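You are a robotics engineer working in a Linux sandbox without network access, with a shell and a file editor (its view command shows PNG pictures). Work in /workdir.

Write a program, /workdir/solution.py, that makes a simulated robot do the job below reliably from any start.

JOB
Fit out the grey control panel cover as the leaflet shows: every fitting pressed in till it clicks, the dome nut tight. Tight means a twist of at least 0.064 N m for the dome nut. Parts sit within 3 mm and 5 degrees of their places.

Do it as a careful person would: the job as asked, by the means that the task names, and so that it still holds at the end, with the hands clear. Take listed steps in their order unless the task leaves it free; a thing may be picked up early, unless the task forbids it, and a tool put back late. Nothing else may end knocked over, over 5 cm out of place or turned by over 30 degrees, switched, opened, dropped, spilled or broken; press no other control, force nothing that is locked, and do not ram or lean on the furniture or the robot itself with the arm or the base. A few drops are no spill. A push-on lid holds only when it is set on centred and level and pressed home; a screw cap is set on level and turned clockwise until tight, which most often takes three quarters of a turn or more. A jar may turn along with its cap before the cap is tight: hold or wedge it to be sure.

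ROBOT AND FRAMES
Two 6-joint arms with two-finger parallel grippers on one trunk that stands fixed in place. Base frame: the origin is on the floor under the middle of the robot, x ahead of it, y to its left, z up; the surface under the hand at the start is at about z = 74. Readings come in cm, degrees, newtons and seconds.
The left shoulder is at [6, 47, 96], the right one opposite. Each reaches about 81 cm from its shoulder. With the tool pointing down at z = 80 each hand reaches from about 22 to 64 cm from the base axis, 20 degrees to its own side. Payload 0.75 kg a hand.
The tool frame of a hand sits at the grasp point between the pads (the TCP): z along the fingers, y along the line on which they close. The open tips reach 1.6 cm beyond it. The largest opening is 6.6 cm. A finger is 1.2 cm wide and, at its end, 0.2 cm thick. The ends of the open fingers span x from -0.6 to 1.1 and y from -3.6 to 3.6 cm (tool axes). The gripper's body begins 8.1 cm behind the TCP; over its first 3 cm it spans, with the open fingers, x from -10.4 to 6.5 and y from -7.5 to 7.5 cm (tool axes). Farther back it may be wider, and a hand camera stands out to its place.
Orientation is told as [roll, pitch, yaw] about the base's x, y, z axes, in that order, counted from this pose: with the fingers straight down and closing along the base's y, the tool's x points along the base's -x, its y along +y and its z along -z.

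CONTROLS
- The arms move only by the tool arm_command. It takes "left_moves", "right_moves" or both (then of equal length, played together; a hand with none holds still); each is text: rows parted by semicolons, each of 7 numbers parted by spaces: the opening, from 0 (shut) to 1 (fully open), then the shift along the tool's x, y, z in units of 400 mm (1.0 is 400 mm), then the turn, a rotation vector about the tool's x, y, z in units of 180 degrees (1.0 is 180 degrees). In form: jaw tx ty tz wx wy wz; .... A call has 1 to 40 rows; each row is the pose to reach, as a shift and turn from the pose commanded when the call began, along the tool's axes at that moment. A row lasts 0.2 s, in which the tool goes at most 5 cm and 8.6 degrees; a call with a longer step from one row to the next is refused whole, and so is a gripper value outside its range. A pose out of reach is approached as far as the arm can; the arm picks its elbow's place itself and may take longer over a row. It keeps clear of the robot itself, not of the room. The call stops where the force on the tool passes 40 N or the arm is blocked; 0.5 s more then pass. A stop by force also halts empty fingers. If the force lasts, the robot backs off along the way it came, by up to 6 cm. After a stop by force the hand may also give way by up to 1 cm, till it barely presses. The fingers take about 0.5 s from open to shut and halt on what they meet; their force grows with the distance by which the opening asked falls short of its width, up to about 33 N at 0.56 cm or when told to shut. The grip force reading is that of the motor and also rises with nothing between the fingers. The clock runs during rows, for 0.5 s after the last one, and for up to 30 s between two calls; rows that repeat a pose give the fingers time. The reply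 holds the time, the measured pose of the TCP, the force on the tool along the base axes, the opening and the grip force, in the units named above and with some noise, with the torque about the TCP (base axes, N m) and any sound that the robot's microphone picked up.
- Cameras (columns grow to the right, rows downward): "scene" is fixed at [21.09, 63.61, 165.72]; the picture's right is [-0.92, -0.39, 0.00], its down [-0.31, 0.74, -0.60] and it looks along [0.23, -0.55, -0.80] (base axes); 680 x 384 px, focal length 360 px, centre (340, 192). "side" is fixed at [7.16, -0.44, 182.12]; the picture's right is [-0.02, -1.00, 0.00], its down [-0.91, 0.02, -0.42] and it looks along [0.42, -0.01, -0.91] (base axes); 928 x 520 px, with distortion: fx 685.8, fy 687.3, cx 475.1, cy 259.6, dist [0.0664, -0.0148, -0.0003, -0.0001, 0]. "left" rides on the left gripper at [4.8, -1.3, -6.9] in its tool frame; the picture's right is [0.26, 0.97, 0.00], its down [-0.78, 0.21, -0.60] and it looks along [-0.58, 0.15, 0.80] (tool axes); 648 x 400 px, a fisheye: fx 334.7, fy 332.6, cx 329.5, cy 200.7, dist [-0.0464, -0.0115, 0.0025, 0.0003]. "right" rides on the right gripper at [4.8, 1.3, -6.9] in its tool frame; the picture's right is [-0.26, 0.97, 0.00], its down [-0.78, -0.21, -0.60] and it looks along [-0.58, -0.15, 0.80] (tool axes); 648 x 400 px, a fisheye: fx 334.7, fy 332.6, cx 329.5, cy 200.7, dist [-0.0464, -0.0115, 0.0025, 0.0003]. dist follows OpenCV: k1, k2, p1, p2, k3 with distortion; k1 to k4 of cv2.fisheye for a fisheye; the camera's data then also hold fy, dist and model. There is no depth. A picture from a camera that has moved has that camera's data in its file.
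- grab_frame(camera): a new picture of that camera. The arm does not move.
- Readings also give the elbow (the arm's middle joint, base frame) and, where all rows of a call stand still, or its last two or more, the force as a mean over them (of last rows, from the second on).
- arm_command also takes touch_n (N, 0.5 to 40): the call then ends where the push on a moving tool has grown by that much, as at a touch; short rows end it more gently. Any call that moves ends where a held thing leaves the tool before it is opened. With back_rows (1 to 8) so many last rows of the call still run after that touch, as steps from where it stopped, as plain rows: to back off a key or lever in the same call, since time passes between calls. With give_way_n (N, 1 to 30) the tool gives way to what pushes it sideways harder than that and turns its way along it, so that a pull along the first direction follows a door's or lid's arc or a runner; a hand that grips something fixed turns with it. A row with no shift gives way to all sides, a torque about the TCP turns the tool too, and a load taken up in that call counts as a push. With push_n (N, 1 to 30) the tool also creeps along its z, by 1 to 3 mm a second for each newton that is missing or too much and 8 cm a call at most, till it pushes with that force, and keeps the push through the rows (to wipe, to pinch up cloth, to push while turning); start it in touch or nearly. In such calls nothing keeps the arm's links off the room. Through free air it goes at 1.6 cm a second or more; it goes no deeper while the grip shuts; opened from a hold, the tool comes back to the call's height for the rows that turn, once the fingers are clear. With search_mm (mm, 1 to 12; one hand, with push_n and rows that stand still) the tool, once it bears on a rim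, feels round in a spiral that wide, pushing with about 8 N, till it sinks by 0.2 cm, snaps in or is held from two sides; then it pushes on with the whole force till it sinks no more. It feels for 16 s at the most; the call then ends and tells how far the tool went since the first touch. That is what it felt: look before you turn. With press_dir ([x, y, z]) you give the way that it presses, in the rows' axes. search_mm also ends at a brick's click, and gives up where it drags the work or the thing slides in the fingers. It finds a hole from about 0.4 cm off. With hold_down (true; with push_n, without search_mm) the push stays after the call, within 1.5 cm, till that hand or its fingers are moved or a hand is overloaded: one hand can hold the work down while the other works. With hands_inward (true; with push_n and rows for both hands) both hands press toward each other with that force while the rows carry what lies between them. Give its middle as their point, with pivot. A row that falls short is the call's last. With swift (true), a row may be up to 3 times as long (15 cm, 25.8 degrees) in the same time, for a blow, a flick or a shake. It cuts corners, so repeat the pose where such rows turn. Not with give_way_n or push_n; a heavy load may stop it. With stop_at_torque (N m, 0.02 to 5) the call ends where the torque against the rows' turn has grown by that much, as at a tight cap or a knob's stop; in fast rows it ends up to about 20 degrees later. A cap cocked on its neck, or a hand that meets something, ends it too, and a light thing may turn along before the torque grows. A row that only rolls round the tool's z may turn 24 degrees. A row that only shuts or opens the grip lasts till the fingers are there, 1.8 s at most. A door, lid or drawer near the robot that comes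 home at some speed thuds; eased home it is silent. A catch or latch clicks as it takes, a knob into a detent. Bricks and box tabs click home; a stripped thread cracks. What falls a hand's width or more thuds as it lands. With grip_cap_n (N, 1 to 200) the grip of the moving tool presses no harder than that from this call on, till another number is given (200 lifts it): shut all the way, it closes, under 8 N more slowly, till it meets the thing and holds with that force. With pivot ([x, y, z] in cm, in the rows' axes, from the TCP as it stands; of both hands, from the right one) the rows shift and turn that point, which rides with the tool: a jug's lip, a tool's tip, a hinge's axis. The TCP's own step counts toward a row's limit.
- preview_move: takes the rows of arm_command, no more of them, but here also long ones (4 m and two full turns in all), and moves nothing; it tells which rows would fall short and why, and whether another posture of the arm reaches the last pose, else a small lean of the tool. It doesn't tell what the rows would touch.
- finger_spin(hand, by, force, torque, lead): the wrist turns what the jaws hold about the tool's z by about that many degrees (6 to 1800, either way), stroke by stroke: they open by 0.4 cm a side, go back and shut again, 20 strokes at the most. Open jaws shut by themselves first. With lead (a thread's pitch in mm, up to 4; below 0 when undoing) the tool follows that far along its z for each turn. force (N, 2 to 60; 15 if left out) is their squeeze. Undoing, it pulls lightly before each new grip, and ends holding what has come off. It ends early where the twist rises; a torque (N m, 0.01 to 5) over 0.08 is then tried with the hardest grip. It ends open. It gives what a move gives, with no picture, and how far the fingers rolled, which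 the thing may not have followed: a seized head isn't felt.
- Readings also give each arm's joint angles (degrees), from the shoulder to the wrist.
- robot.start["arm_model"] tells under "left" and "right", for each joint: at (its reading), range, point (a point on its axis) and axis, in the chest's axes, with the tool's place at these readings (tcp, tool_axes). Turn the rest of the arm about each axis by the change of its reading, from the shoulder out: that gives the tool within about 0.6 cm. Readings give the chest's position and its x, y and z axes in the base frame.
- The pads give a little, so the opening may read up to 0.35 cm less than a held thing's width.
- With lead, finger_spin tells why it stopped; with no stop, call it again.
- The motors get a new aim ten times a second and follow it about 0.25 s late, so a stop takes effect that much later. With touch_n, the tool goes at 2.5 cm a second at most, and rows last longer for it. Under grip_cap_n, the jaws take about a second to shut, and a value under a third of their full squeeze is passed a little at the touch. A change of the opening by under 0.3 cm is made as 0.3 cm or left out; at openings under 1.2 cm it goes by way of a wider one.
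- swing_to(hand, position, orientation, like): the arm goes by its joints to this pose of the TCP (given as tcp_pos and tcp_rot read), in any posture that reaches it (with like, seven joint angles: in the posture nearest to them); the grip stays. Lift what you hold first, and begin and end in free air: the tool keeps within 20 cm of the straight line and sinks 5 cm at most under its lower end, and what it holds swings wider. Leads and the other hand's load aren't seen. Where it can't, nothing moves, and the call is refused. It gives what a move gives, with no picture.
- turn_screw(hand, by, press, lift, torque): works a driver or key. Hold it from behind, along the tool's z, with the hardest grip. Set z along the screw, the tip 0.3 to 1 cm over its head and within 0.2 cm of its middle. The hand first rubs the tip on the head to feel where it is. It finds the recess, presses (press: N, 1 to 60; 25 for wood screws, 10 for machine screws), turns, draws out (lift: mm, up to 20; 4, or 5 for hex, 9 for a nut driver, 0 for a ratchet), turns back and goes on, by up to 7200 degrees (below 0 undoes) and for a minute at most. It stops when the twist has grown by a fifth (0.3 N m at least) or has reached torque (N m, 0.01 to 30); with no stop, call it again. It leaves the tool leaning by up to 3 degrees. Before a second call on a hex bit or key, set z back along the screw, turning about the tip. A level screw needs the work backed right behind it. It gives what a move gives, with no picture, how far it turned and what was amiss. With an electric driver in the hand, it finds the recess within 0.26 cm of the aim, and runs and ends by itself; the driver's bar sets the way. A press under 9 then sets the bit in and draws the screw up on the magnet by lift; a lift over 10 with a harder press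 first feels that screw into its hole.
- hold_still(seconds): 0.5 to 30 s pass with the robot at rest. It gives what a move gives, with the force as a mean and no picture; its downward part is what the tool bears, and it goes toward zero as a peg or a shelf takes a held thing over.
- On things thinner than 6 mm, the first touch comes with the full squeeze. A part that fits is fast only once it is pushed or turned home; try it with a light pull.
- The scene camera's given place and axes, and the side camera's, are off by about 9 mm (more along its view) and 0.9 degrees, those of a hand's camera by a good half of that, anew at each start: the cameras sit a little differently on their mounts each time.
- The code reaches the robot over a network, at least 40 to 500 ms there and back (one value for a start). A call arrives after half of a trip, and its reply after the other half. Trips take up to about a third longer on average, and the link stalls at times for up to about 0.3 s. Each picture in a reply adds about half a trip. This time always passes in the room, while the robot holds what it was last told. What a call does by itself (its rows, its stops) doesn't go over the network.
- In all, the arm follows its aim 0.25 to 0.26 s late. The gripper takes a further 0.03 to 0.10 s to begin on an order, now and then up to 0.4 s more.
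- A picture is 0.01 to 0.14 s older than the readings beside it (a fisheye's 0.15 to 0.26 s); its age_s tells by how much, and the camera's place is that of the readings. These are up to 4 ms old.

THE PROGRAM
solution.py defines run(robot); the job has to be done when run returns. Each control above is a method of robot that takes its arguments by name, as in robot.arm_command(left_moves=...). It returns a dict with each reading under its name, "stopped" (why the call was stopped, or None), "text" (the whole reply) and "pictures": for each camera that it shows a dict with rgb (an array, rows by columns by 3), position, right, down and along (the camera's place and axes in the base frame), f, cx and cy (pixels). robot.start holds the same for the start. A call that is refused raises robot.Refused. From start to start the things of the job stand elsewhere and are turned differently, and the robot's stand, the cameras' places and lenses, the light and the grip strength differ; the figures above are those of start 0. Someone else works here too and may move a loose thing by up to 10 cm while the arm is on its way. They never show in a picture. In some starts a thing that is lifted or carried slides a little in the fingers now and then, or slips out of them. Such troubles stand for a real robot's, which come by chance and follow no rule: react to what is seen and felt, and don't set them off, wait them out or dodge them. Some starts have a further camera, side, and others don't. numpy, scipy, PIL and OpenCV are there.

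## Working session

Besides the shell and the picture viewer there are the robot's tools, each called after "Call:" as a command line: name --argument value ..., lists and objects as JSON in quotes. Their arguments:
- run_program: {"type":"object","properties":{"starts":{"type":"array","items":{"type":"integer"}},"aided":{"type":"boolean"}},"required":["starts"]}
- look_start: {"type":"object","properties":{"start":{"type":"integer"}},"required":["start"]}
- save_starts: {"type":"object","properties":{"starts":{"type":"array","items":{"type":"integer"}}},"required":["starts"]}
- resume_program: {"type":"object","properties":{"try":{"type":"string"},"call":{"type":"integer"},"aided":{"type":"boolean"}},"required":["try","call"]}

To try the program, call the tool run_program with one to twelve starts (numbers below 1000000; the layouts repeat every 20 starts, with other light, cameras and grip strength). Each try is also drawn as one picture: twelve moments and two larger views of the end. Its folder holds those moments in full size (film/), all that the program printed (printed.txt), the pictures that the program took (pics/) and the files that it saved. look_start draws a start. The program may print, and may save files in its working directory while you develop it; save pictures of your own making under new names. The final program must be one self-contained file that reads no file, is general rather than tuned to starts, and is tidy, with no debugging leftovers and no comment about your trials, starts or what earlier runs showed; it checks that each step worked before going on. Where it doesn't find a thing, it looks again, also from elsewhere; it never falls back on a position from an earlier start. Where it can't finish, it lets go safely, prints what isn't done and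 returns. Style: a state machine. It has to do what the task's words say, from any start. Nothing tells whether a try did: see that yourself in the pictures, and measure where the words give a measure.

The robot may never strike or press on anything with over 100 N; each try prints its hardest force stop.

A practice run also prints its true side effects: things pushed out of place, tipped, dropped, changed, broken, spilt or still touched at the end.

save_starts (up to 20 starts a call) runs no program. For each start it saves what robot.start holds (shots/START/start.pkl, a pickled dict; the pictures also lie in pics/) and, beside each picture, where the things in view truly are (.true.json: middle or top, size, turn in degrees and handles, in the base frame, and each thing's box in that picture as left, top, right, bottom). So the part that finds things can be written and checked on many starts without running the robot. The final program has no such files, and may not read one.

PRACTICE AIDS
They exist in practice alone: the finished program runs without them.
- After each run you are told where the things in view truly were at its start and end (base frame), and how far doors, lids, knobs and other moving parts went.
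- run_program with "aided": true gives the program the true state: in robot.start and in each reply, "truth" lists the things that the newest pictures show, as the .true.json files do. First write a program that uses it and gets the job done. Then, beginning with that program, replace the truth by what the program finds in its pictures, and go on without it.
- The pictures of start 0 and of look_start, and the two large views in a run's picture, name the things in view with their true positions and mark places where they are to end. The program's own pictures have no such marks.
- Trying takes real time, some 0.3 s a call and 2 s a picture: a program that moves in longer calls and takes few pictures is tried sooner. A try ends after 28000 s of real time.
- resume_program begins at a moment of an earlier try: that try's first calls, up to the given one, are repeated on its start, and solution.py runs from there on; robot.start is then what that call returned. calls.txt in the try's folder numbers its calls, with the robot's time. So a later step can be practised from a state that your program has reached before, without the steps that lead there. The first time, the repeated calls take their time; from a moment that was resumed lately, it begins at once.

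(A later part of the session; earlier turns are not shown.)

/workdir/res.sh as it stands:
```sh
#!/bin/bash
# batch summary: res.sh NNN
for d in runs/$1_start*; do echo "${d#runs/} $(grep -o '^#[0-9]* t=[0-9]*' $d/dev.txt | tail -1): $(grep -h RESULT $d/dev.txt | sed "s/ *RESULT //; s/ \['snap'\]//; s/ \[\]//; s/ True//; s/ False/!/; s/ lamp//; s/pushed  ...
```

Call:
run_program --starts '[104,105,106,108,111,112,113,114,115,116,118,119]' --aided true

```text
start 104: the program ran to its end; ended at 1140 s after 553 calls; force stops 1, the hardest at 46 N; side effects: none; picture: runs/028_start104/film.png
truly, at the start (base frame, cm): stop collar middle [50.2, -37.4, 76.2], turned -80.0 degrees; display bezel middle [48.1, 43.9, 76.2], turned -77.0 degrees; vent grille middle [50.4, 33.7, 76.2], turned -77.0 degrees; vent grille middle [55.9, -24.0, 76.2], turned -80.0 degrees; lamp lens middle [48.7, -23.8, 76.4], turned -80.0 degrees; lamp lens middle [43.9, 30.7, 76.4], turned -77.0 degrees; lamp lens middle [42.7, 36.0, 76.4], turned -77.0 degrees; push key middle [38.5, 30.5, 76.2], turned -77.0 degrees; push key middle [43.7, -25.7, 76.2], turned -80.0 degrees; rubber grommet middle [41.2, 42.8, 76.2], turned -77.0 degrees; rubber grommet middle [49.8, -29.7, 76.2], turned -80.0 degrees; cable gland middle [36.7, 36.7, 76.5], turned -77.0 degrees; push rivet middle [33.8, 28.9, 76.0], turned -77.0 degrees; push rivet middle [32.5, 33.7, 76.0], turned -77.0 degrees; push rivet middle [38.7, -26.1, 76.0], turned -80.0 degrees; push rivet middle [39.6, -31.0, 76.0], turned -80.0 degrees
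truly, at the end (base frame, cm): stop collar middle [48.1, -3.9, 79.2], turned -85.0 degrees; display bezel middle [58.6, 5.1, 79.3], turned -90.0 degrees; vent grille middle [58.6, 14.6, 79.2], turned -90.0 degrees; vent grille middle [58.6, -4.4, 79.2], turned -90.0 degrees; lamp lens middle [52.6, 9.6, 79.4], turned -30.0 degrees; lamp lens middle [52.6, 5.1, 79.4], turned -90.0 degrees; lamp lens middle [52.6, 0.6, 79.4], turned -129.0 degrees; push key middle [47.0, 7.7, 79.2], turned -90.0 degrees; push key middle [47.0, 2.5, 79.2], turned -90.0 degrees; rubber grommet middle [53.2, 18.6, 79.3], turned -98.0 degrees; rubber grommet middle [53.2, -8.4, 79.3], turned -72.0 degrees; cable gland middle [48.0, 14.1, 79.5], turned -90.0 degrees; push rivet middle [61.0, 19.9, 79.1], turned -50.0 degrees; push rivet middle [45.4, 19.9, 79.1], turned -88.0 degrees; push rivet middle [61.0, -9.7, 79.1], turned -58.0 degrees; push rivet middle [45.4, -9.7, 79.1], turned -60.0 degrees
All fittings are in and the dome nut is tight.

start 105: the program ran to its end; ended at 1135 s after 491 calls; force stops 1, the hardest at 43 N; side effects: none; picture: runs/028_start105/film.png
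truly, at the start (base frame, cm): stop collar middle [41.7, -37.7, 76.2], turned -109.0 degrees; display bezel middle [54.0, 42.9, 76.2], turned -86.0 degrees; vent grille middle [54.7, 32.5, 76.2], turned -86.0 degrees; vent grille middle [53.2, -28.7, 76.2], turned -109.0 degrees; lamp lens middle [47.1, -25.0, 76.4], turned -109.0 degrees; lamp lens middle [47.8, 30.5, 76.4], turned -86.0 degrees; lamp lens middle [47.4, 36.0, 76.4], turned -86.0 degrees; push key middle [42.5, 31.1, 76.2], turned -86.0 degrees; push key middle [41.7, -24.3, 76.2], turned -109.0 degrees; rubber grommet middle [47.0, 43.0, 76.2], turned -86.0 degrees; rubber grommet middle [45.1, -30.7, 76.2], turned -109.0 degrees; cable gland middle [41.6, 37.6, 76.5], turned -86.0 degrees; push rivet middle [37.5, 30.3, 76.0], turned -86.0 degrees; push rivet middle [37.0, 35.2, 76.0], turned -86.0 degrees; push rivet middle [37.2, -22.2, 76.0], turned -109.0 degrees; push rivet middle [35.6, -26.9, 76.0], turned -109.0 degrees
truly, at the end (base frame, cm): stop collar middle [48.1, -3.9, 79.2], turned -90.0 degrees; display bezel middle [58.6, 5.1, 79.2], turned -90.0 degrees; vent grille middle [58.6, 14.6, 79.2], turned -89.0 degrees; vent grille middle [58.7, -4.4, 79.2], turned -90.0 degrees; lamp lens middle [52.6, 9.6, 79.4], turned -61.0 degrees; lamp lens middle [52.6, 5.1, 79.4], turned -110.0 degrees; lamp lens middle [52.6, 0.6, 79.4], turned -104.0 degrees; push key middle [47.0, 7.7, 79.2], turned -90.0 degrees; push key middle [47.0, 2.4, 79.2], turned -90.0 degrees; rubber grommet middle [53.2, 18.6, 79.3], turned -104.0 degrees; rubber grommet middle [53.3, -8.4, 79.3], turned -90.0 degrees; cable gland middle [48.0, 14.1, 79.6], turned -90.0 degrees; push rivet middle [61.0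, 19.9, 79.1], turned -111.0 degrees; push rivet middle [45.4, 19.9, 79.1], turned -99.0 degrees; push rivet middle [61.1, -9.7, 79.1], turned -79.0 degrees; push rivet middle [45.5, -9.7, 79.1], turned -99.0 degrees
All fittings are in and the dome nut is tight.

start 106: the program ran to its end; ended at 1024 s after 484 calls; force stops 0; side effects: none; picture: runs/028_start106/film.png
truly, at the start (base frame, cm): stop collar middle [52.0, -35.9, 76.2], turned -91.0 degrees; display bezel middle [55.4, 46.9, 76.2], turned -77.0 degrees; vent grille middle [57.7, 36.6, 76.2], turned -77.0 degrees; vent grille middle [60.2, -23.9, 76.2], turned -91.0 degrees; lamp lens middle [53.3, -22.2, 76.4], turned -91.0 degrees; lamp lens middle [51.2, 33.7, 76.4], turned -77.0 degrees; lamp lens middle [50.0, 39.0, 76.4], turned -77.0 degrees; push key middle [45.8, 33.5, 76.2], turned -77.0 degrees; push key middle [47.9, -23.1, 76.2], turned -91.0 degrees; rubber grommet middle [48.5, 45.9, 76.2], turned -77.0 degrees; rubber grommet middle [53.1, -28.2, 76.2], turned -91.0 degrees; cable gland middle [44.0, 39.8, 76.5], turned -77.0 degrees; push rivet middle [41.0, 31.9, 76.0], turned -77.0 degrees; push rivet middle [39.7, 36.8, 76.0], turned -77.0 degrees; push rivet middle [43.0, -22.5, 76.0], turned -91.0 degrees; push rivet middle [42.8, -27.5, 76.0], turned -91.0 degrees
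truly, at the end (base frame, cm): stop collar middle [48.0, -3.9, 79.2], turned -90.0 degrees; display bezel middle [58.6, 5.1, 79.2], turned -90.0 degrees; vent grille middle [58.6, 14.6, 79.2], turned -90.0 degrees; vent grille middle [58.6, -4.4, 79.2], turned -91.0 degrees; lamp lens middle [52.6, 9.6, 79.4], turned -40.0 degrees; lamp lens middle [52.6, 5.1, 79.4], turned -100.0 degrees; lamp lens middle [52.6, 0.6, 79.4], turned -130.0 degrees; push key middle [47.0, 7.7, 79.2], turned -90.0 degrees; push key middle [47.0, 2.5, 79.2], turned -90.0 degrees; rubber grommet middle [53.2, 18.6, 79.3], turned -107.0 degrees; rubber grommet middle [53.2, -8.4, 79.3], turned -73.0 degrees; cable gland middle [48.1, 14.1, 79.5], turned -89.0 degrees; push rivet middle [61.0, 19.9, 79.1], turned -81.0 degrees; push rivet middle [45.4, 19.9, 79.1], turned -101.0 degrees; push rivet middle [61.0, -9.7, 79.1], turned -69.0 degrees; push rivet middle [45.4, -9.7, 79.1], turned -80.0 degrees
All fittings are in and the dome nut is tight.

start 108: the program ran to its end; ended at 1073 s after 499 calls; force stops 0; side effects: none; picture: runs/028_start108/film.png
truly, at the start (base frame, cm): stop collar middle [55.9, -39.2, 76.2], turned -79.0 degrees; display bezel middle [63.9, 45.3, 76.2], turned -87.0 degrees; vent grille middle [64.5, 34.8, 76.2], turned -87.0 degrees; vent grille middle [61.4, -25.7, 76.2], turned -79.0 degrees; lamp lens middle [54.3, -25.5, 76.4], turned -79.0 degrees; lamp lens middle [57.6, 32.9, 76.4], turned -87.0 degrees; lamp lens middle [57.3, 38.4, 76.4], turned -87.0 degrees; push key middle [52.3, 33.6, 76.2], turned -87.0 degrees; push key middle [49.3, -27.5, 76.2], turned -79.0 degrees; rubber grommet middle [56.9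, 45.4, 76.2], turned -87.0 degrees; rubber grommet middle [55.4, -31.4, 76.2], turned -79.0 degrees; cable gland middle [51.5, 40.1, 76.5], turned -87.0 degrees; push rivet middle [47.3, 32.8, 76.0], turned -87.0 degrees; push rivet middle [46.8, 37.8, 76.0], turned -87.0 degrees; push rivet middle [44.2, -28.0, 76.0], turned -79.0 degrees; push rivet middle [45.2, -32.9, 76.0], turned -79.0 degrees
truly, at the end (base frame, cm): stop collar middle [48.1, -4.0, 79.2], turned -83.0 degrees; display bezel middle [58.8, 5.0, 79.2], turned -90.0 degrees; vent grille middle [58.8, 14.5, 79.2], turned -90.0 degrees; vent grille middle [58.7, -4.5, 79.2], turned -90.0 degrees; lamp lens middle [52.8, 9.5, 79.4], turned -20.0 degrees; lamp lens middle [52.8, 5.0, 79.4], turned -107.0 degrees; lamp lens middle [52.7, 0.5, 79.4], turned -122.0 degrees; push key middle [47.2, 7.6, 79.2], turned -90.0 degrees; push key middle [47.1, 2.4, 79.3], turned -90.0 degrees; rubber grommet middle [53.4, 18.5, 79.3], turned -123.0 degrees; rubber grommet middle [53.3, -8.5, 79.3], turned -72.0 degrees; cable gland middle [48.2, 14.0, 79.6], turned -90.0 degrees; push rivet middle [61.2, 19.8, 79.1], turned -89.0 degrees; push rivet middle [45.6, 19.8, 79.1], turned -110.0 degrees; push rivet middle [61.1, -9.8, 79.1], turned -43.0 degrees; push rivet middle [45.5, -9.8, 79.1], turned -60.0 degrees
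All fittings are in and the dome nut is tight.

start 111: the program ran to its end; ended at 1148 s after 536 calls; force stops 1, the hardest at 40 N; side effects: none; picture: runs/028_start111/film.png
truly, at the start (base frame, cm): stop collar middle [44.0, -35.3, 76.2], turned -96.0 degrees; display bezel middle [56.0, 44.4, 76.2], turned -106.0 degrees; vent grille middle [53.1, 34.3, 76.2], turned -106.0 degrees; vent grille middle [53.2, -24.0, 76.2], turned -96.0 degrees; lamp lens middle [46.4, -21.8, 76.4], turned -96.0 degrees; lamp lens middle [46.0, 34.7, 76.4], turned -106.0 degrees; lamp lens middle [47.5, 40.0, 76.4], turned -106.0 degrees; push key middle [41.2, 37.2, 76.2], turned -106.0 degrees; push key middle [41.0, -22.3, 76.2], turned -96.0 degrees; rubber grommet middle [49.4, 46.8, 76.2], turned -106.0 degrees; rubber grommet middle [45.8, -27.8, 76.2], turned -96.0 degrees; cable gland middle [42.6, 43.5, 76.5], turned -106.0 degrees; push rivet middle [36.2, 38.1, 76.0], turned -106.0 degrees; push rivet middle [37.4, 42.9, 76.0], turned -106.0 degrees; push rivet middle [36.1, -21.3, 76.0], turned -96.0 degrees; push rivet middle [35.6, -26.3, 76.0], turned -96.0 degrees
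truly, at the end (base frame, cm): stop collar middle [48.1, -4.0, 79.2], turned -85.0 degrees; display bezel middle [58.7, 5.0, 79.2], turned -90.0 degrees; vent grille middle [58.7, 14.5, 79.2], turned -89.0 degrees; vent grille middle [58.7, -4.5, 79.2], turned -91.0 degrees; lamp lens middle [52.7, 9.5, 79.4], turned -51.0 degrees; lamp lens middle [52.7, 5.0, 79.4], turned -129.0 degrees; lamp lens middle [52.7, 0.5, 79.4], turned -163.0 degrees; push key middle [47.1, 7.7, 79.2], turned -90.0 degrees; push key middle [47.1, 2.4, 79.2], turned -90.0 degrees; rubber grommet middle [53.3, 18.5, 79.3], turned -143.0 degrees; rubber grommet middle [53.3, -8.5, 79.3], turned -75.0 degrees; cable gland middle [48.1, 14.0, 79.6], turned -180.0 degrees; push rivet middle [61.1, 19.8, 79.1], turned -150.0 degrees; push rivet middle [45.5, 19.8, 79.1], turned -130.0 degrees; push rivet middle [61.1, -9.8, 79.1], turned -80.0 degrees; push rivet middle [45.5, -9.8, 79.1], turned -92.0 degrees
All fittings are in and the dome nut is tight.

start 112: the program ran to its end; ended at 1088 s after 547 calls; force stops 1, the hardest at 44 N; side effects: none; picture: runs/028_start112/film.png
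truly, at the start (base frame, cm): stop collar middle [39.9, -36.9, 76.2], turned -107.0 degrees; display bezel middle [64.9, 43.4, 76.2], turned -89.0 degrees; vent grille middle [65.1, 32.9, 76.2], turned -89.0 degrees; vent grille middle [51.2, -27.7, 76.2], turned -107.0 degrees; lamp lens middle [45.0, -24.1, 76.4], turned -107.0 degrees; lamp lens middle [58.1, 31.2, 76.4], turned -89.0 degrees; lamp lens middle [58.0, 36.7, 76.4], turned -89.0 degrees; push key middle [52.8, 32.1, 76.2], turned -89.0 degrees; push key middle [39.6, -23.5, 76.2], turned -107.0 degrees; rubber grommet middle [57.9, 43.7, 76.2], turned -89.0 degrees; rubber grommet middle [43.2, -29.9, 76.2], turned -107.0 degrees; cable gland middle [52.3, 38.6, 76.5], turned -89.0 degrees; push rivet middle [47.8, 31.6, 76.0], turned -89.0 degrees; push rivet middle [47.5, 36.6, 76.0], turned -89.0 degrees; push rivet middle [35.0, -21.5, 76.0], turned -107.0 degrees; push rivet middle [33.5, -26.3, 76.0], turned -107.0 degrees
truly, at the end (base frame, cm): stop collar middle [48.1, -3.9, 79.2], turned -90.0 degrees; display bezel middle [58.7, 5.0, 79.2], turned -90.0 degrees; vent grille middle [58.7, 14.5, 79.2], turned -90.0 degrees; vent grille middle [58.7, -4.5, 79.2], turned -91.0 degrees; lamp lens middle [52.7, 9.5, 79.4], turned -59.0 degrees; lamp lens middle [52.7, 5.0, 79.4], turned -110.0 degrees; lamp lens middle [52.7, 0.5, 79.4], turned -128.0 degrees; push key middle [47.1, 7.7, 79.2], turned -90.0 degrees; push key middle [47.1, 2.5, 79.3], turned -90.0 degrees; rubber grommet middle [53.3, 18.5, 79.3], turned -107.0 degrees; rubber grommet middle [53.3, -8.5, 79.3], turned -90.0 degrees; cable gland middle [48.1, 14.0, 79.5], turned -90.0 degrees; push rivet middle [61.1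, 19.8, 79.1], turned -91.0 degrees; push rivet middle [45.5, 19.8, 79.1], turned -110.0 degrees; push rivet middle [61.1, -9.8, 79.1], turned -88.0 degrees; push rivet middle [45.5, -9.8, 79.1], turned -100.0 degrees
All fittings are in and the dome nut is tight.

start 113: the program ran to its end; ended at 1061 s after 538 calls; force stops 1, the hardest at 40 N; side effects: none; picture: runs/028_start113/film.png
truly, at the start (base frame, cm): stop collar middle [55.1, -37.4, 76.2], turned -86.0 degrees; display bezel middle [47.8, 48.3, 76.2], turned -58.0 degrees; vent grille middle [53.3, 39.4, 76.2], turned -58.0 degrees; vent grille middle [62.2, -24.6, 76.2], turned -86.0 degrees; lamp lens middle [55.1, -23.6, 76.4], turned -86.0 degrees; lamp lens middle [48.1, 34.5, 76.4], turned -58.0 degrees; lamp lens middle [45.2, 39.1, 76.4], turned -58.0 degrees; push key middle [43.1, 32.5, 76.2], turned -58.0 degrees; push key middle [49.9, -25.0, 76.2], turned -86.0 degrees; rubber grommet middle [41.6, 45.1, 76.2], turned -58.0 degrees; rubber grommet middle [55.5, -29.6, 76.2], turned -86.0 degrees; cable gland middle [39.3, 37.8, 76.5], turned -58.0 degrees; push rivet middle [39.1, 29.5, 76.0], turned -58.0 degrees; push rivet middle [36.3, 33.6, 76.0], turned -58.0 degrees; push rivet middle [44.8, -24.9, 76.0], turned -86.0 degrees; push rivet middle [45.2, -29.9, 76.0], turned -86.0 degrees
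truly, at the end (base frame, cm): stop collar middle [48.1, -4.0, 79.2], turned -90.0 degrees; display bezel middle [58.7, 5.0, 79.2], turned -90.0 degrees; vent grille middle [58.8, 14.5, 79.2], turned -90.0 degrees; vent grille middle [58.7, -4.5, 79.2], turned -90.0 degrees; lamp lens middle [52.8, 9.5, 79.4], turned -30.0 degrees; lamp lens middle [52.7, 5.0, 79.4], turned -81.0 degrees; lamp lens middle [52.7, 0.5, 79.4], turned -111.0 degrees; push key middle [47.1, 7.6, 79.2], turned -90.0 degrees; push key middle [47.1, 2.4, 79.2], turned -90.0 degrees; rubber grommet middle [53.4, 18.5, 79.3], turned -96.0 degrees; rubber grommet middle [53.3, -8.5, 79.3], turned -72.0 degrees; cable gland middle [48.1, 14.0, 79.5], turned -90.0 degrees; push rivet middle [61.2, 19.8, 79.1], turned -59.0 degrees; push rivet middle [45.6, 19.8, 79.1], turned -70.0 degrees; push rivet middle [61.1, -9.8, 79.1], turned -64.0 degrees; push rivet middle [45.5, -9.8, 79.1], turned -70.0 degrees
All fittings are in and the dome nut is tight.

start 114: the program ran to its end; ended at 1158 s after 511 calls; force stops 0; side effects: none; picture: runs/028_start114/film.png
truly, at the start (base frame, cm): stop collar middle [52.2, -37.0, 76.2], turned -86.0 degrees; display bezel middle [59.9, 47.2, 76.2], turned -96.0 degrees; vent grille middle [58.8, 36.8, 76.2], turned -96.0 degrees; vent grille middle [59.4, -24.3, 76.2], turned -86.0 degrees; lamp lens middle [52.3, -23.3, 76.4], turned -86.0 degrees; lamp lens middle [51.7, 35.9, 76.4], turned -96.0 degrees; lamp lens middle [52.3, 41.4, 76.4], turned -96.0 degrees; push key middle [46.6, 37.4, 76.2], turned -96.0 degrees; push key middle [47.0, -24.7, 76.2], turned -86.0 degrees; rubber grommet middle [53.0, 48.4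, 76.2], turned -96.0 degrees; rubber grommet middle [52.7, -29.3, 76.2], turned -86.0 degrees; cable gland middle [46.8, 44.0, 76.5], turned -96.0 degrees; push rivet middle [41.5, 37.4, 76.0], turned -96.0 degrees; push rivet middle [41.8, 42.4, 76.0], turned -96.0 degrees; push rivet middle [42.0, -24.5, 76.0], turned -86.0 degrees; push rivet middle [42.4, -29.5, 76.0], turned -86.0 degrees
truly, at the end (base frame, cm): stop collar middle [48.1, -3.9, 79.2], turned -83.0 degrees; display bezel middle [58.6, 5.1, 79.2], turned -90.0 degrees; vent grille middle [58.6, 14.6, 79.2], turned -90.0 degrees; vent grille middle [58.6, -4.4, 79.2], turned -91.0 degrees; lamp lens middle [52.6, 9.6, 79.4], turned -30.0 degrees; lamp lens middle [52.6, 5.1, 79.4], turned -120.0 degrees; lamp lens middle [52.6, 0.6, 79.4], turned -121.0 degrees; push key middle [47.0, 7.7, 79.2], turned -89.0 degrees; push key middle [47.0, 2.5, 79.2], turned -90.0 degrees; rubber grommet middle [53.2, 18.6, 79.3], turned -138.0 degrees; rubber grommet middle [53.2, -8.4, 79.3], turned -73.0 degrees; cable gland middle [48.0, 14.1, 79.5], turned -88.0 degrees; push rivet middle [61.0, 19.9, 79.1], turned -110.0 degrees; push rivet middle [45.4, 19.9, 79.1], turned -120.0 degrees; push rivet middle [61.0, -9.7, 79.1], turned -60.0 degrees; push rivet middle [45.4, -9.7, 79.1], turned -70.0 degrees
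All fittings are in and the dome nut is tight.

start 115: the program ran to its end; ended at 1078 s after 530 calls; force stops 1, the hardest at 44 N; side effects: none; picture: runs/028_start115/film.png
truly, at the start (base frame, cm): stop collar middle [44.9, -39.0, 76.2], turned -91.0 degrees; display bezel middle [69.6, 43.6, 76.2], turned -88.0 degrees; vent grille middle [70.0, 33.2, 76.2], turned -88.0 degrees; vent grille middle [53.1, -26.9, 76.2], turned -91.0 degrees; lamp lens middle [46.1, -25.3, 76.4], turned -91.0 degrees; lamp lens middle [63.0, 31.4, 76.4], turned -88.0 degrees; lamp lens middle [62.8, 36.9, 76.4], turned -88.0 degrees; push key middle [57.7, 32.2, 76.2], turned -88.0 degrees; push key middle [40.8, -26.2, 76.2], turned -91.0 degrees; rubber grommet middle [62.6, 43.9, 76.2], turned -88.0 degrees; rubber grommet middle [46.0, -31.3, 76.2], turned -91.0 degrees; cable gland middle [57.0, 38.7, 76.5], turned -88.0 degrees; push rivet middle [52.7, 31.5, 76.0], turned -88.0 degrees; push rivet middle [52.3, 36.5, 76.0], turned -88.0 degrees; push rivet middle [35.8, -25.7, 76.0], turned -91.0 degrees; push rivet middle [35.7, -30.7, 76.0], turned -91.0 degrees
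truly, at the end (base frame, cm): stop collar middle [48.1, -3.9, 79.2], turned -92.0 degrees; display bezel middle [58.7, 5.0, 79.2], turned -90.0 degrees; vent grille middle [58.7, 14.5, 79.2], turned -90.0 degrees; vent grille middle [58.7, -4.5, 79.2], turned -90.0 degrees; lamp lens middle [52.7, 9.5, 79.4], turned -40.0 degrees; lamp lens middle [52.7, 5.0, 79.4], turned -110.0 degrees; lamp lens middle [52.7, 0.5, 79.4], turned -131.0 degrees; push key middle [47.1, 7.7, 79.2], turned -90.0 degrees; push key middle [47.1, 2.4, 79.3], turned -90.0 degrees; rubber grommet middle [53.3, 18.5, 79.3], turned -121.0 degrees; rubber grommet middle [53.3, -8.5, 79.3], turned -73.0 degrees; cable gland middle [48.1, 14.0, 79.6], turned -90.0 degrees; push rivet middle [61.1, 19.8, 79.1], turned -99.0 degrees; push rivet middle [45.5, 19.8, 79.1], turned -110.0 degrees; push rivet middle [61.1, -9.8, 79.1], turned -63.0 degrees; push rivet middle [45.5, -9.8, 79.1], turned -80.0 degrees
All fittings are in and the dome nut is tight.

start 116: the program ran to its end; ended at 1099 s after 590 calls; force stops 0; side effects: none; picture: runs/028_start116/film.png
truly, at the start (base frame, cm): stop collar middle [50.2, -35.7, 76.2], turned -92.0 degrees; display bezel middle [63.3, 46.4, 76.2], turned -100.0 degrees; vent grille middle [61.4, 36.0, 76.2], turned -100.0 degrees; vent grille middle [58.5, -23.7, 76.2], turned -92.0 degrees; lamp lens middle [51.6, -22.0, 76.4], turned -92.0 degrees; lamp lens middle [54.3, 35.8, 76.4], turned -100.0 degrees; lamp lens middle [55.3, 41.2, 76.4], turned -100.0 degrees; push key middle [49.2, 37.7, 76.2], turned -100.0 degrees; push key middle [46.2, -22.8, 76.2], turned -92.0 degrees; rubber grommet middle [56.5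, 48.1, 76.2], turned -100.0 degrees; rubber grommet middle [51.4, -28.0, 76.2], turned -92.0 degrees; cable gland middle [50.0, 44.2, 76.5], turned -100.0 degrees; push rivet middle [44.2, 38.1, 76.0], turned -100.0 degrees; push rivet middle [44.9, 43.0, 76.0], turned -100.0 degrees; push rivet middle [41.2, -22.2, 76.0], turned -92.0 degrees; push rivet middle [41.1, -27.2, 76.0], turned -92.0 degrees
truly, at the end (base frame, cm): stop collar middle [48.1, -4.0, 79.2], turned -82.0 degrees; display bezel middle [58.6, 5.0, 79.2], turned -90.0 degrees; vent grille middle [58.6, 14.5, 79.2], turned -90.0 degrees; vent grille middle [58.6, -4.5, 79.2], turned -90.0 degrees; lamp lens middle [52.6, 9.5, 79.4], turned -39.0 degrees; lamp lens middle [54.0, 35.8, 76.4], turned -100.0 degrees; lamp lens middle [52.6, 0.5, 79.4], turned -131.0 degrees; push key middle [47.0, 7.6, 79.2], turned -90.0 degrees; push key middle [47.0, 2.5, 79.2], turned -90.0 degrees; rubber grommet middle [53.2, 18.5, 79.3], turned -142.0 degrees; rubber grommet middle [53.2, -8.5, 79.3], turned -73.0 degrees; cable gland middle [48.0, 14.0, 79.5], turned -89.0 degrees; push rivet middle [61.0, 19.8, 79.1], turned -109.0 degrees; push rivet middle [45.4, 19.8, 79.1], turned -129.0 degrees; push rivet middle [61.0, -9.8, 79.1], turned -68.0 degrees; push rivet middle [45.4, -9.8, 79.1], turned -79.0 degrees
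All fittings are in and the dome nut is tight.

start 118: the program ran to its end; ended at 2629 s after 1269 calls; force stops 5, the hardest at 48 N; side effects: none; picture: runs/028_start118/film.png
truly, at the start (base frame, cm): stop collar middle [46.8, -38.9, 76.2], turned -64.0 degrees; display bezel middle [59.0, 44.5, 76.2], turned -103.0 degrees; vent grille middle [56.6, 34.3, 76.2], turned -103.0 degrees; vent grille middle [48.7, -24.4, 76.2], turned -64.0 degrees; lamp lens middle [41.7, -26.2, 76.4], turned -64.0 degrees; lamp lens middle [49.4, 34.4, 76.4], turned -103.0 degrees; lamp lens middle [50.7, 39.8, 76.4], turned -103.0 degrees; push key middle [44.5, 36.6, 76.2], turned -103.0 degrees; push key middle [37.4, -29.4, 76.2], turned -64.0 degrees; rubber grommet middle [52.3, 46.6, 76.2], turned -103.0 degrees; rubber grommet middle [44.4, -31.5, 76.2], turned -64.0 degrees; cable gland middle [45.6, 43.0, 76.5], turned -103.0 degrees; push rivet middle [39.5, 37.3, 76.0], turned -103.0 degrees; push rivet middle [40.5, 42.2, 76.0], turned -103.0 degrees; push rivet middle [32.7, -31.1, 76.0], turned -64.0 degrees; push rivet middle [34.9, -35.6, 76.0], turned -64.0 degrees
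truly, at the end (base frame, cm): stop collar middle [38.3, 5.4, 74.8], turned 3.0 degrees; display bezel middle [30.8, -1.9, 76.6], turned -91.0 degrees; vent grille middle [37.1, -5.8, 75.0], turned -170.0 degrees; vent grille middle [38.2, -0.7, 75.0], turned -93.0 degrees; lamp lens middle [25.3, 17.3, 75.0], turned -19.0 degrees; lamp lens middle [19.0, 5.8, 75.0], turned -144.0 degrees; lamp lens middle [27.0, -5.0, 75.0], turned 143.0 degrees; push key middle [30.6, -4.4, 75.3], turned -99.0 degrees; push key middle [35.6, 9.8, 75.5], turned -165.0 degrees; rubber grommet middle [33.0, -2.8, 74.9], turned 51.0 degrees; rubber grommet middle [53.4, -7.9, 79.4], turned -53.0 degrees; cable gland middle [31.0, -0.6, 75.3], turned 178.0 degrees; push rivet middle [61.2, 20.3, 80.4], turned -90.0 degrees; push rivet middle [45.6, 20.3, 80.4], turned -130.0 degrees; push rivet middle [32.6, -31.1, 76.0], turned -64.0 degrees; push rivet middle [45.6, -9.2, 79.2], turned -39.0 degrees
All fittings are in and the dome nut is tight.

start 119: the program ran to its end; ended at 1185 s after 567 calls; force stops 0; side effects: none; picture: runs/028_start119/film.png
truly, at the start (base frame, cm): stop collar middle [46.6, -39.6, 76.2], turned -93.0 degrees; display bezel middle [62.7, 43.0, 76.2], turned -113.0 degrees; vent grille middle [58.6, 33.4, 76.2], turned -113.0 degrees; vent grille middle [55.3, -27.9, 76.2], turned -93.0 degrees; lamp lens middle [48.4, -26.0, 76.4], turned -93.0 degrees; lamp lens middle [51.6, 34.7, 76.4], turned -113.0 degrees; lamp lens middle [53.7, 39.8, 76.4], turned -113.0 degrees; push key middle [47.1, 37.7, 76.2], turned -113.0 degrees; push key middle [43.1, -26.7, 76.2], turned -93.0 degrees; rubber grommet middle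 [56.4, 46.2, 76.2], turned -113.0 degrees; rubber grommet middle [48.1, -32.0, 76.2], turned -93.0 degrees; cable gland middle [49.3, 43.8, 76.5], turned -113.0 degrees; push rivet middle [42.3, 39.1, 76.0], turned -113.0 degrees; push rivet middle [44.1, 43.8, 76.0], turned -113.0 degrees; push rivet middle [38.1, -25.9, 76.0], turned -93.0 degrees; push rivet middle [37.8, -30.9, 76.0], turned -93.0 degrees
truly, at the end (base frame, cm): stop collar middle [48.1, -4.0, 79.2], turned -81.0 degrees; display bezel middle [58.7, 5.0, 79.2], turned -90.0 degrees; vent grille middle [58.8, 14.5, 79.2], turned -90.0 degrees; vent grille middle [58.7, -4.5, 79.2], turned -91.0 degrees; lamp lens middle [52.8, 9.5, 79.4], turned -41.0 degrees; lamp lens middle [51.3, 34.7, 76.4], turned -112.0 degrees; lamp lens middle [52.7, 0.5, 79.4], turned -161.0 degrees; push key middle [47.1, 7.6, 79.2], turned -90.0 degrees; push key middle [47.1, 2.4, 79.2], turned -90.0 degrees; rubber grommet middle [53.4, 18.5, 79.3], turned -142.0 degrees; rubber grommet middle [53.3, -8.5, 79.3], turned -72.0 degrees; cable gland middle [48.1, 14.0, 79.6], turned 180.0 degrees; push rivet middle [61.2, 19.8, 79.1], turned -130.0 degrees; push rivet middle [45.6, 19.8, 79.1], turned -140.0 degrees; push rivet middle [61.1, -9.8, 79.1], turned -65.0 degrees; push rivet middle [45.5, -9.8, 79.1], turned -80.0 degrees
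All fittings are in and the dome nut is tight.
```

```bash
cd /workdir; ./res.sh 028
```

```text
028_start104 #553 t=1139: rivet 1;rivet 2;rivet! 2;P;rivet 2;grille 1;grommet! 1;P;grille! 2;P;grommet! 1;P;green 1;yellow 2;red 1;key 2;key 1;collar! 1;inspect 0.71 [ 0.02 0. -0.02 0.46 0.36 0. ];gland 1;bezel! 3;P!;seek bezel cover [58.57 4.45 79.25];GIVE UP bezel table 6.55;nut 1083 ['pop', 'snap'];stop button 2;window! 13;P;
028_start105 #491 t=1135: rivet! 2;P;rivet 1;rivet! 1;P;rivet 1;grille 1;grommet! 1;P;grille 4;grommet! 2;P;green 1;yellow 2;red 1;key 4;key 1;collar! 1;inspect 0.81 [ 0.01 0.02 -0.04 0.51 0.22 0. ];gland 1;bezel! 6;P;nut 1097;stop button 1;window! 1;P;
028_start106 #484 t=1024: rivet 1;rivet 1;rivet 6;rivet 1;grille 1;grommet! 1;P;grille! 2;P;grommet! 1;P;green 1;yellow 1;red 1;key 1;key! 1;P;gland 1;bezel! 1;P;collar! 1;inspect 0.83 [ 0. 0.01 -0.03 0.23 0.4 0. ];stop button 2;window! 1;P;gland again 227;gland again 767;nut 1079 ['pop', 'snap', 'pop', 'snap'];
028_start108 #499 t=1072: rivet 2;rivet 1;rivet! 1;P;rivet 1;grille 1;grommet! 1;P;grille 1;grommet! 1;P;green 1;yellow 1;red 1;key 1;key 2;collar! 1;inspect 0.81 [ 0.03 0.03 -0.05 0.31 -0.1 0. ];gland 1;bezel! 1;P;nut 1098;stop button 2;window! 1;P;
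028_start111 #536 t=1148: rivet 1;rivet 1;rivet 2;rivet 1;grille 1;grommet! 1;P;grille 2;grommet! 1;P;green 9;seek yellow left [45.64 34.96 76.24];yellow 1;red 2;key 1;key 1;collar! 1;inspect 0.79 [-0.01 0. -0. 0.19 0.2 -0. ];gland 4;seek bezel hand [56.53 42.96 85.11];seek bezel left [55.44 45.3 77.2 ];bezel! 1;P;nut 1096;stop button 2;window! 1;P!;inspect 0.92 [-0.02 0.08 0.78 -9.43 0.05 1.32];window! 1;P;
028_start112 #547 t=1087: rivet 1;rivet 2;rivet! 2;P;rivet 1;grille 1;grommet! 1;P;grille! 1;P;grommet! 3;P;green 1;yellow 1;red 1;key 1;key 2;collar! 2;inspect 0.78 [ 0.01 0.01 -0.04 0.33 0.2 -0. ];gland 1;bezel! 1;P;gland again 1075;nut 1089 ['pop', 'snap'];stop button 1;window! 1;P!;inspect 0.90 [ -0.04 -0.14 0.87 -10.95 0.45 0.86];window! 1;P;
028_start113 #538 t=1061: rivet 1;rivet 1;rivet! 3;P;rivet 1;grille 2;grommet! 1;P;grille 1;grommet! 1;P;green! 12;P;yellow! 1;P;red 1;key 1;key 3;collar! 2;inspect 0.69 [ 0.01 0. -0.02 -0.43 0.28 -0. ];gland 2;bezel! 1;P;gland again 877;nut 1086 ['pop', 'snap'];stop button 3;window! 1;P!;inspect 0.97 [-0.03 -0.06 0.81 -9.63 -0.03 1.56];window! 1;P;
028_start114 #511 t=1158: rivet 3;rivet 1;rivet 3;rivet 1;grille 1;grommet! 1;P;grille 1;grommet! 1;P;green! 1;P;yellow 1;red 4;key 1;key 1;collar! 1;inspect 0.80 [ 0. 0.01 -0.01 0.17 0.16 -0. ];gland 1;bezel! 1;P;gland again 1010;nut 1074 ['pop', 'snap'];stop button 2;window! 1;P;
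028_start115 #530 t=1078: rivet 1;rivet 1;rivet! 2;P;rivet 1;grille! 1;P;grommet! 2;P;grille! 4;P;grommet! 1;P;green 1;yellow 2;red! 1;P;key 2;key 2;collar! 1;inspect 0.81 [ 0.01 0.01 -0.02 0.34 0.22 -0. ];gland 1;bezel! 2;P;gland again 216;nut 1096 ['pop', 'snap'];stop button 2;window! 1;P!;inspect 0.95 [-0.03 0.09 0.76 -9.7 0.26 1.08];window! 1;P;
028_start116 #590 t=1099: rivet 1;rivet 2;rivet 7;rivet 1;grille 1;grommet! 2;P;grille! 1;P;grommet! 2;P;green! 1;P;seek yellow left [53.76 36.07 76.23];seek yellow left [53.74 36.04 76.22];seek yellow left [53.73 36.03 76.22];seek yellow left [53.73 36.01 76.22];seek yellow left [53.73 36. 76.21];seek yellow left [53.74 35.99 76.21];seek yellow left [53.75 35.99 76.2 ];GIVE UP yellow left 6.58;red! 1;P;key 1;key 1;gland 1;bezel! 7;P;collar! 1;inspect 0.80 [-0.01 -0. -0.01 0.07 0.25 -0. ];stop button 3;window! 1;P;gland again 873;gland again 1007;nut 1084 ['pop', 'snap', 'pop', 'snap'];
028_start118 #1269 t=2628: rivet 1;rivet 1;seek rivet right [ 32.4 -31.26 76.35];seek rivet right [ 32.33 -31.32 76.37];seek rivet right [ 32.34 -31.33 76.38];seek rivet right [ 32.32 -31.33 76.38];seek rivet right [ 32.3 -31.34 76.38];seek rivet right [ 32.3 -31.35 76.39];seek rivet right [ 32.29 -31.35 76.39];GIVE UP rivet right 6.57;rivet 1;seek grille table [33.06 3.17 75. ];seek grille table [32.9 3.12 75. ];seek grille table [32.69 2.93 75. ];seek grille table [32.93 3.07 75. ];seek grille table [32.9 3.06 75. ];seek grille table [32.91 3.1 75. ];seek grille table [33.11 3.37 75. ];GIVE UP grille table 6.57;grommet! 1;P;grille! 1;P!;inspect 0.43 [ 0.07 0.07 -0.12 -0.97 1.74 -1.25];P!;inspect 0.83 [-0. -0.04 0.56 -0.17 6.58 0.23];seek grille hand [58.32 14.25 79.91];GIVE UP grille None 6.6;GIVE UP grommet hand 2.58;GIVE UP green hand 1.77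;GIVE UP yellow hand 1.74;GIVE UP red hand 1.74;GIVE UP key hand 3.09;seek key table [34.15 3.94 75.35];GIVE UP key hand 2.28;GIVE UP gland hand 2.49;GIVE UP bezel hand 1.05;GIVE UP collar hand 4.26;stop button! 1;P button!;inspect 0.34 [-0.1 -0.11 -0.23 0.15 -0.11 0. ];seek stop button cover [47.87 -3.78 80.29];seek stop button cover [47.79 -3.88 80.2 ];GIVE UP stop button None 6.6;window! 1;P!;seek window cover [58.35 5.45 80.51];GIVE UP window None 6.57;seek nut cover [48.23 14.19 81.47];seek nut table [37.51 0.95 74. ];seek nut table [38.23 -2.79 74. ];seek nut table [38.63 0.4 74. ];seek nut table [38.51 -2.61 74. ];seek nut table [38.66 -2.7 74. ];seek nut table [38.49 -2.69 74. ];GIVE UP nut table 6.57;
028_start119 #567 t=1184: rivet 2;rivet 1;rivet! 3;P;rivet 1;grille 1;grommet! 2;P;grille! 1;P;grommet! 1;P;green 1;seek yellow left [52.09 34.38 76.19];seek yellow left [51.02 34.62 77.41];seek yellow left [50.95 34.58 77.41];seek yellow left [50.93 34.67 77.4 ];seek yellow left [50.27 34.76 77.4 ];seek yellow left [50.73 34.7 77.4 ];seek yellow left [50.79 34.7 77.4 ];GIVE UP yellow left 6.6;red 2;key 1;key 2;collar! 1;inspect 0.81 [ 0.03 0.02 -0.04 0.28 -0.06 -0. ];gland 2;bezel! 1;P;gland again 537;gland again 762;gland again 987;nut 1095 ['pop', 'snap', 'pop', 'snap', 'pop', 'snap'];stop button 2;window! 1;P;
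```

```bash
cd /workdir && ls && wc -l src/*.py && cat build.py && cat lb.sh lg.sh res.sh
```

```text
F.json
P.json
P2.json
__pycache__
ba.py
bak
build.py
cal.py
cam.py
collect.py
dev.py
drv.py
ed.py
exp.py
final.py
fing.py
fit0.py
hands.pkl
kin.py
layouts.pkl
lb.sh
lg.sh
lib.py
mont.py
nutx.py
o1.txt
o2.txt
pics
pmodel.py
rec.py
res.sh
rp.py
runs
shots
sol_dev.py
solution.py
src
src_v1
start0
t1.py
t10.py
t11.py
t12.py
t13.py
t14.py
t15.py
t16.py
t17.py
t2.py
t3.py
t4.py
t5.py
t6.py
t7.py
t8.py
t9.py
tr.py
upg.py
v
va.pkl
vb.pkl
vc.pkl
views0.pkl
views1.pkl
  108 src/a_geom.py
  137 src/b_model.py
  346 src/c_vision.py
  197 src/d_arms.py
  115 src/e_kit.py
  189 src/f_bench.py
  575 src/g_job.py
 1667 total
# joins src/ into one file without the development lines
import glob,re,sys,ast
head='''"""Fits out the control panel cover as its leaflet shows.

The hand cameras find the two parts boards, the cover and each fitting by laying
drawn outlines on their pictures. A state machine (Job) then takes the fittings in
the leaflet's order, feels each into its hole, presses it in until it clicks, and
screws the dome nut tight.
"""

import itertools
import math
from collections import namedtuple

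import cv2
import numpy as np
from scipy.spatial.transform import Rotation
'''
tail='''def run(robot):
    state = Job(robot).survey
    while state is not None:
        state = state()
'''
parts=[head]
for f in sorted(glob.glob('/workdir/src/[a-z]_*.py')):
    parts.append(''.join(l for l in open(f) if not l.rstrip().endswith('# dev')).strip('\n')+'\n')
parts.append(tail)
text='\n\n'.join(parts)
ast.parse(text)
assert 'note(' not in text and 'sketch(' not in text and '# dev' not in text
open(sys.argv[1] if len(sys.argv)>1 else '/workdir/final.py','w').write(text)
print(len(text.splitlines()),'lines')
#!/bin/bash
# brief log: notes only, each with the number of the last call
./lg.sh "$@" | grep -v -e '^ ==' -e '^ board 0.[6-9]' -e '^ slip' -e '^ down' -e '^ home' -e 'heard: snap' -e '^ calib' -e '^ cover 0.[7-9]' | sed 's/Grasp(heading=//; s/, tip=.*width=/ w/; s/, cost.*skew=/ sk/' | awk '/^#/{n=$1; if ($0 ~ /STOP|finger_spin/) print; next} {print n $0}'
#!/bin/bash
# compact log: lg.sh run [from-call]
sed -e 's/np.float64//g; s/arm_command//; s/grab_frame.*/pic/; s/  */ /g; s/\([0-9]\.[0-9][0-9]\)[0-9]\{4,\}/\1/g; s/\[ /[/g; s/ w=[0-9]*//' runs/$1/dev.txt | grep -v -e 'stops so far' -e '>> stopped' | awk -v from=${2:-0} -v to=${3:-99999} '/^#/{n=substr($1,2)+0} n>=from && n<=to' | cut -c1-${W:-200}
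#!/bin/bash
# batch summary: res.sh NNN
for d in runs/$1_start*; do echo "${d#runs/} $(grep -o '^#[0-9]* t=[0-9]*' $d/dev.txt | tail -1): $(grep -h RESULT $d/dev.txt | sed "s/ *RESULT //; s/ \['snap'\]//; s/ \[\]//; s/ True//; s/ False/!/; s/ lamp//; s/pushed [a-z]*/P/; s/  */ /g" | tr '\n' ';')"; grep -A30 Traceback $d/dev.txt | tail -8; done
```

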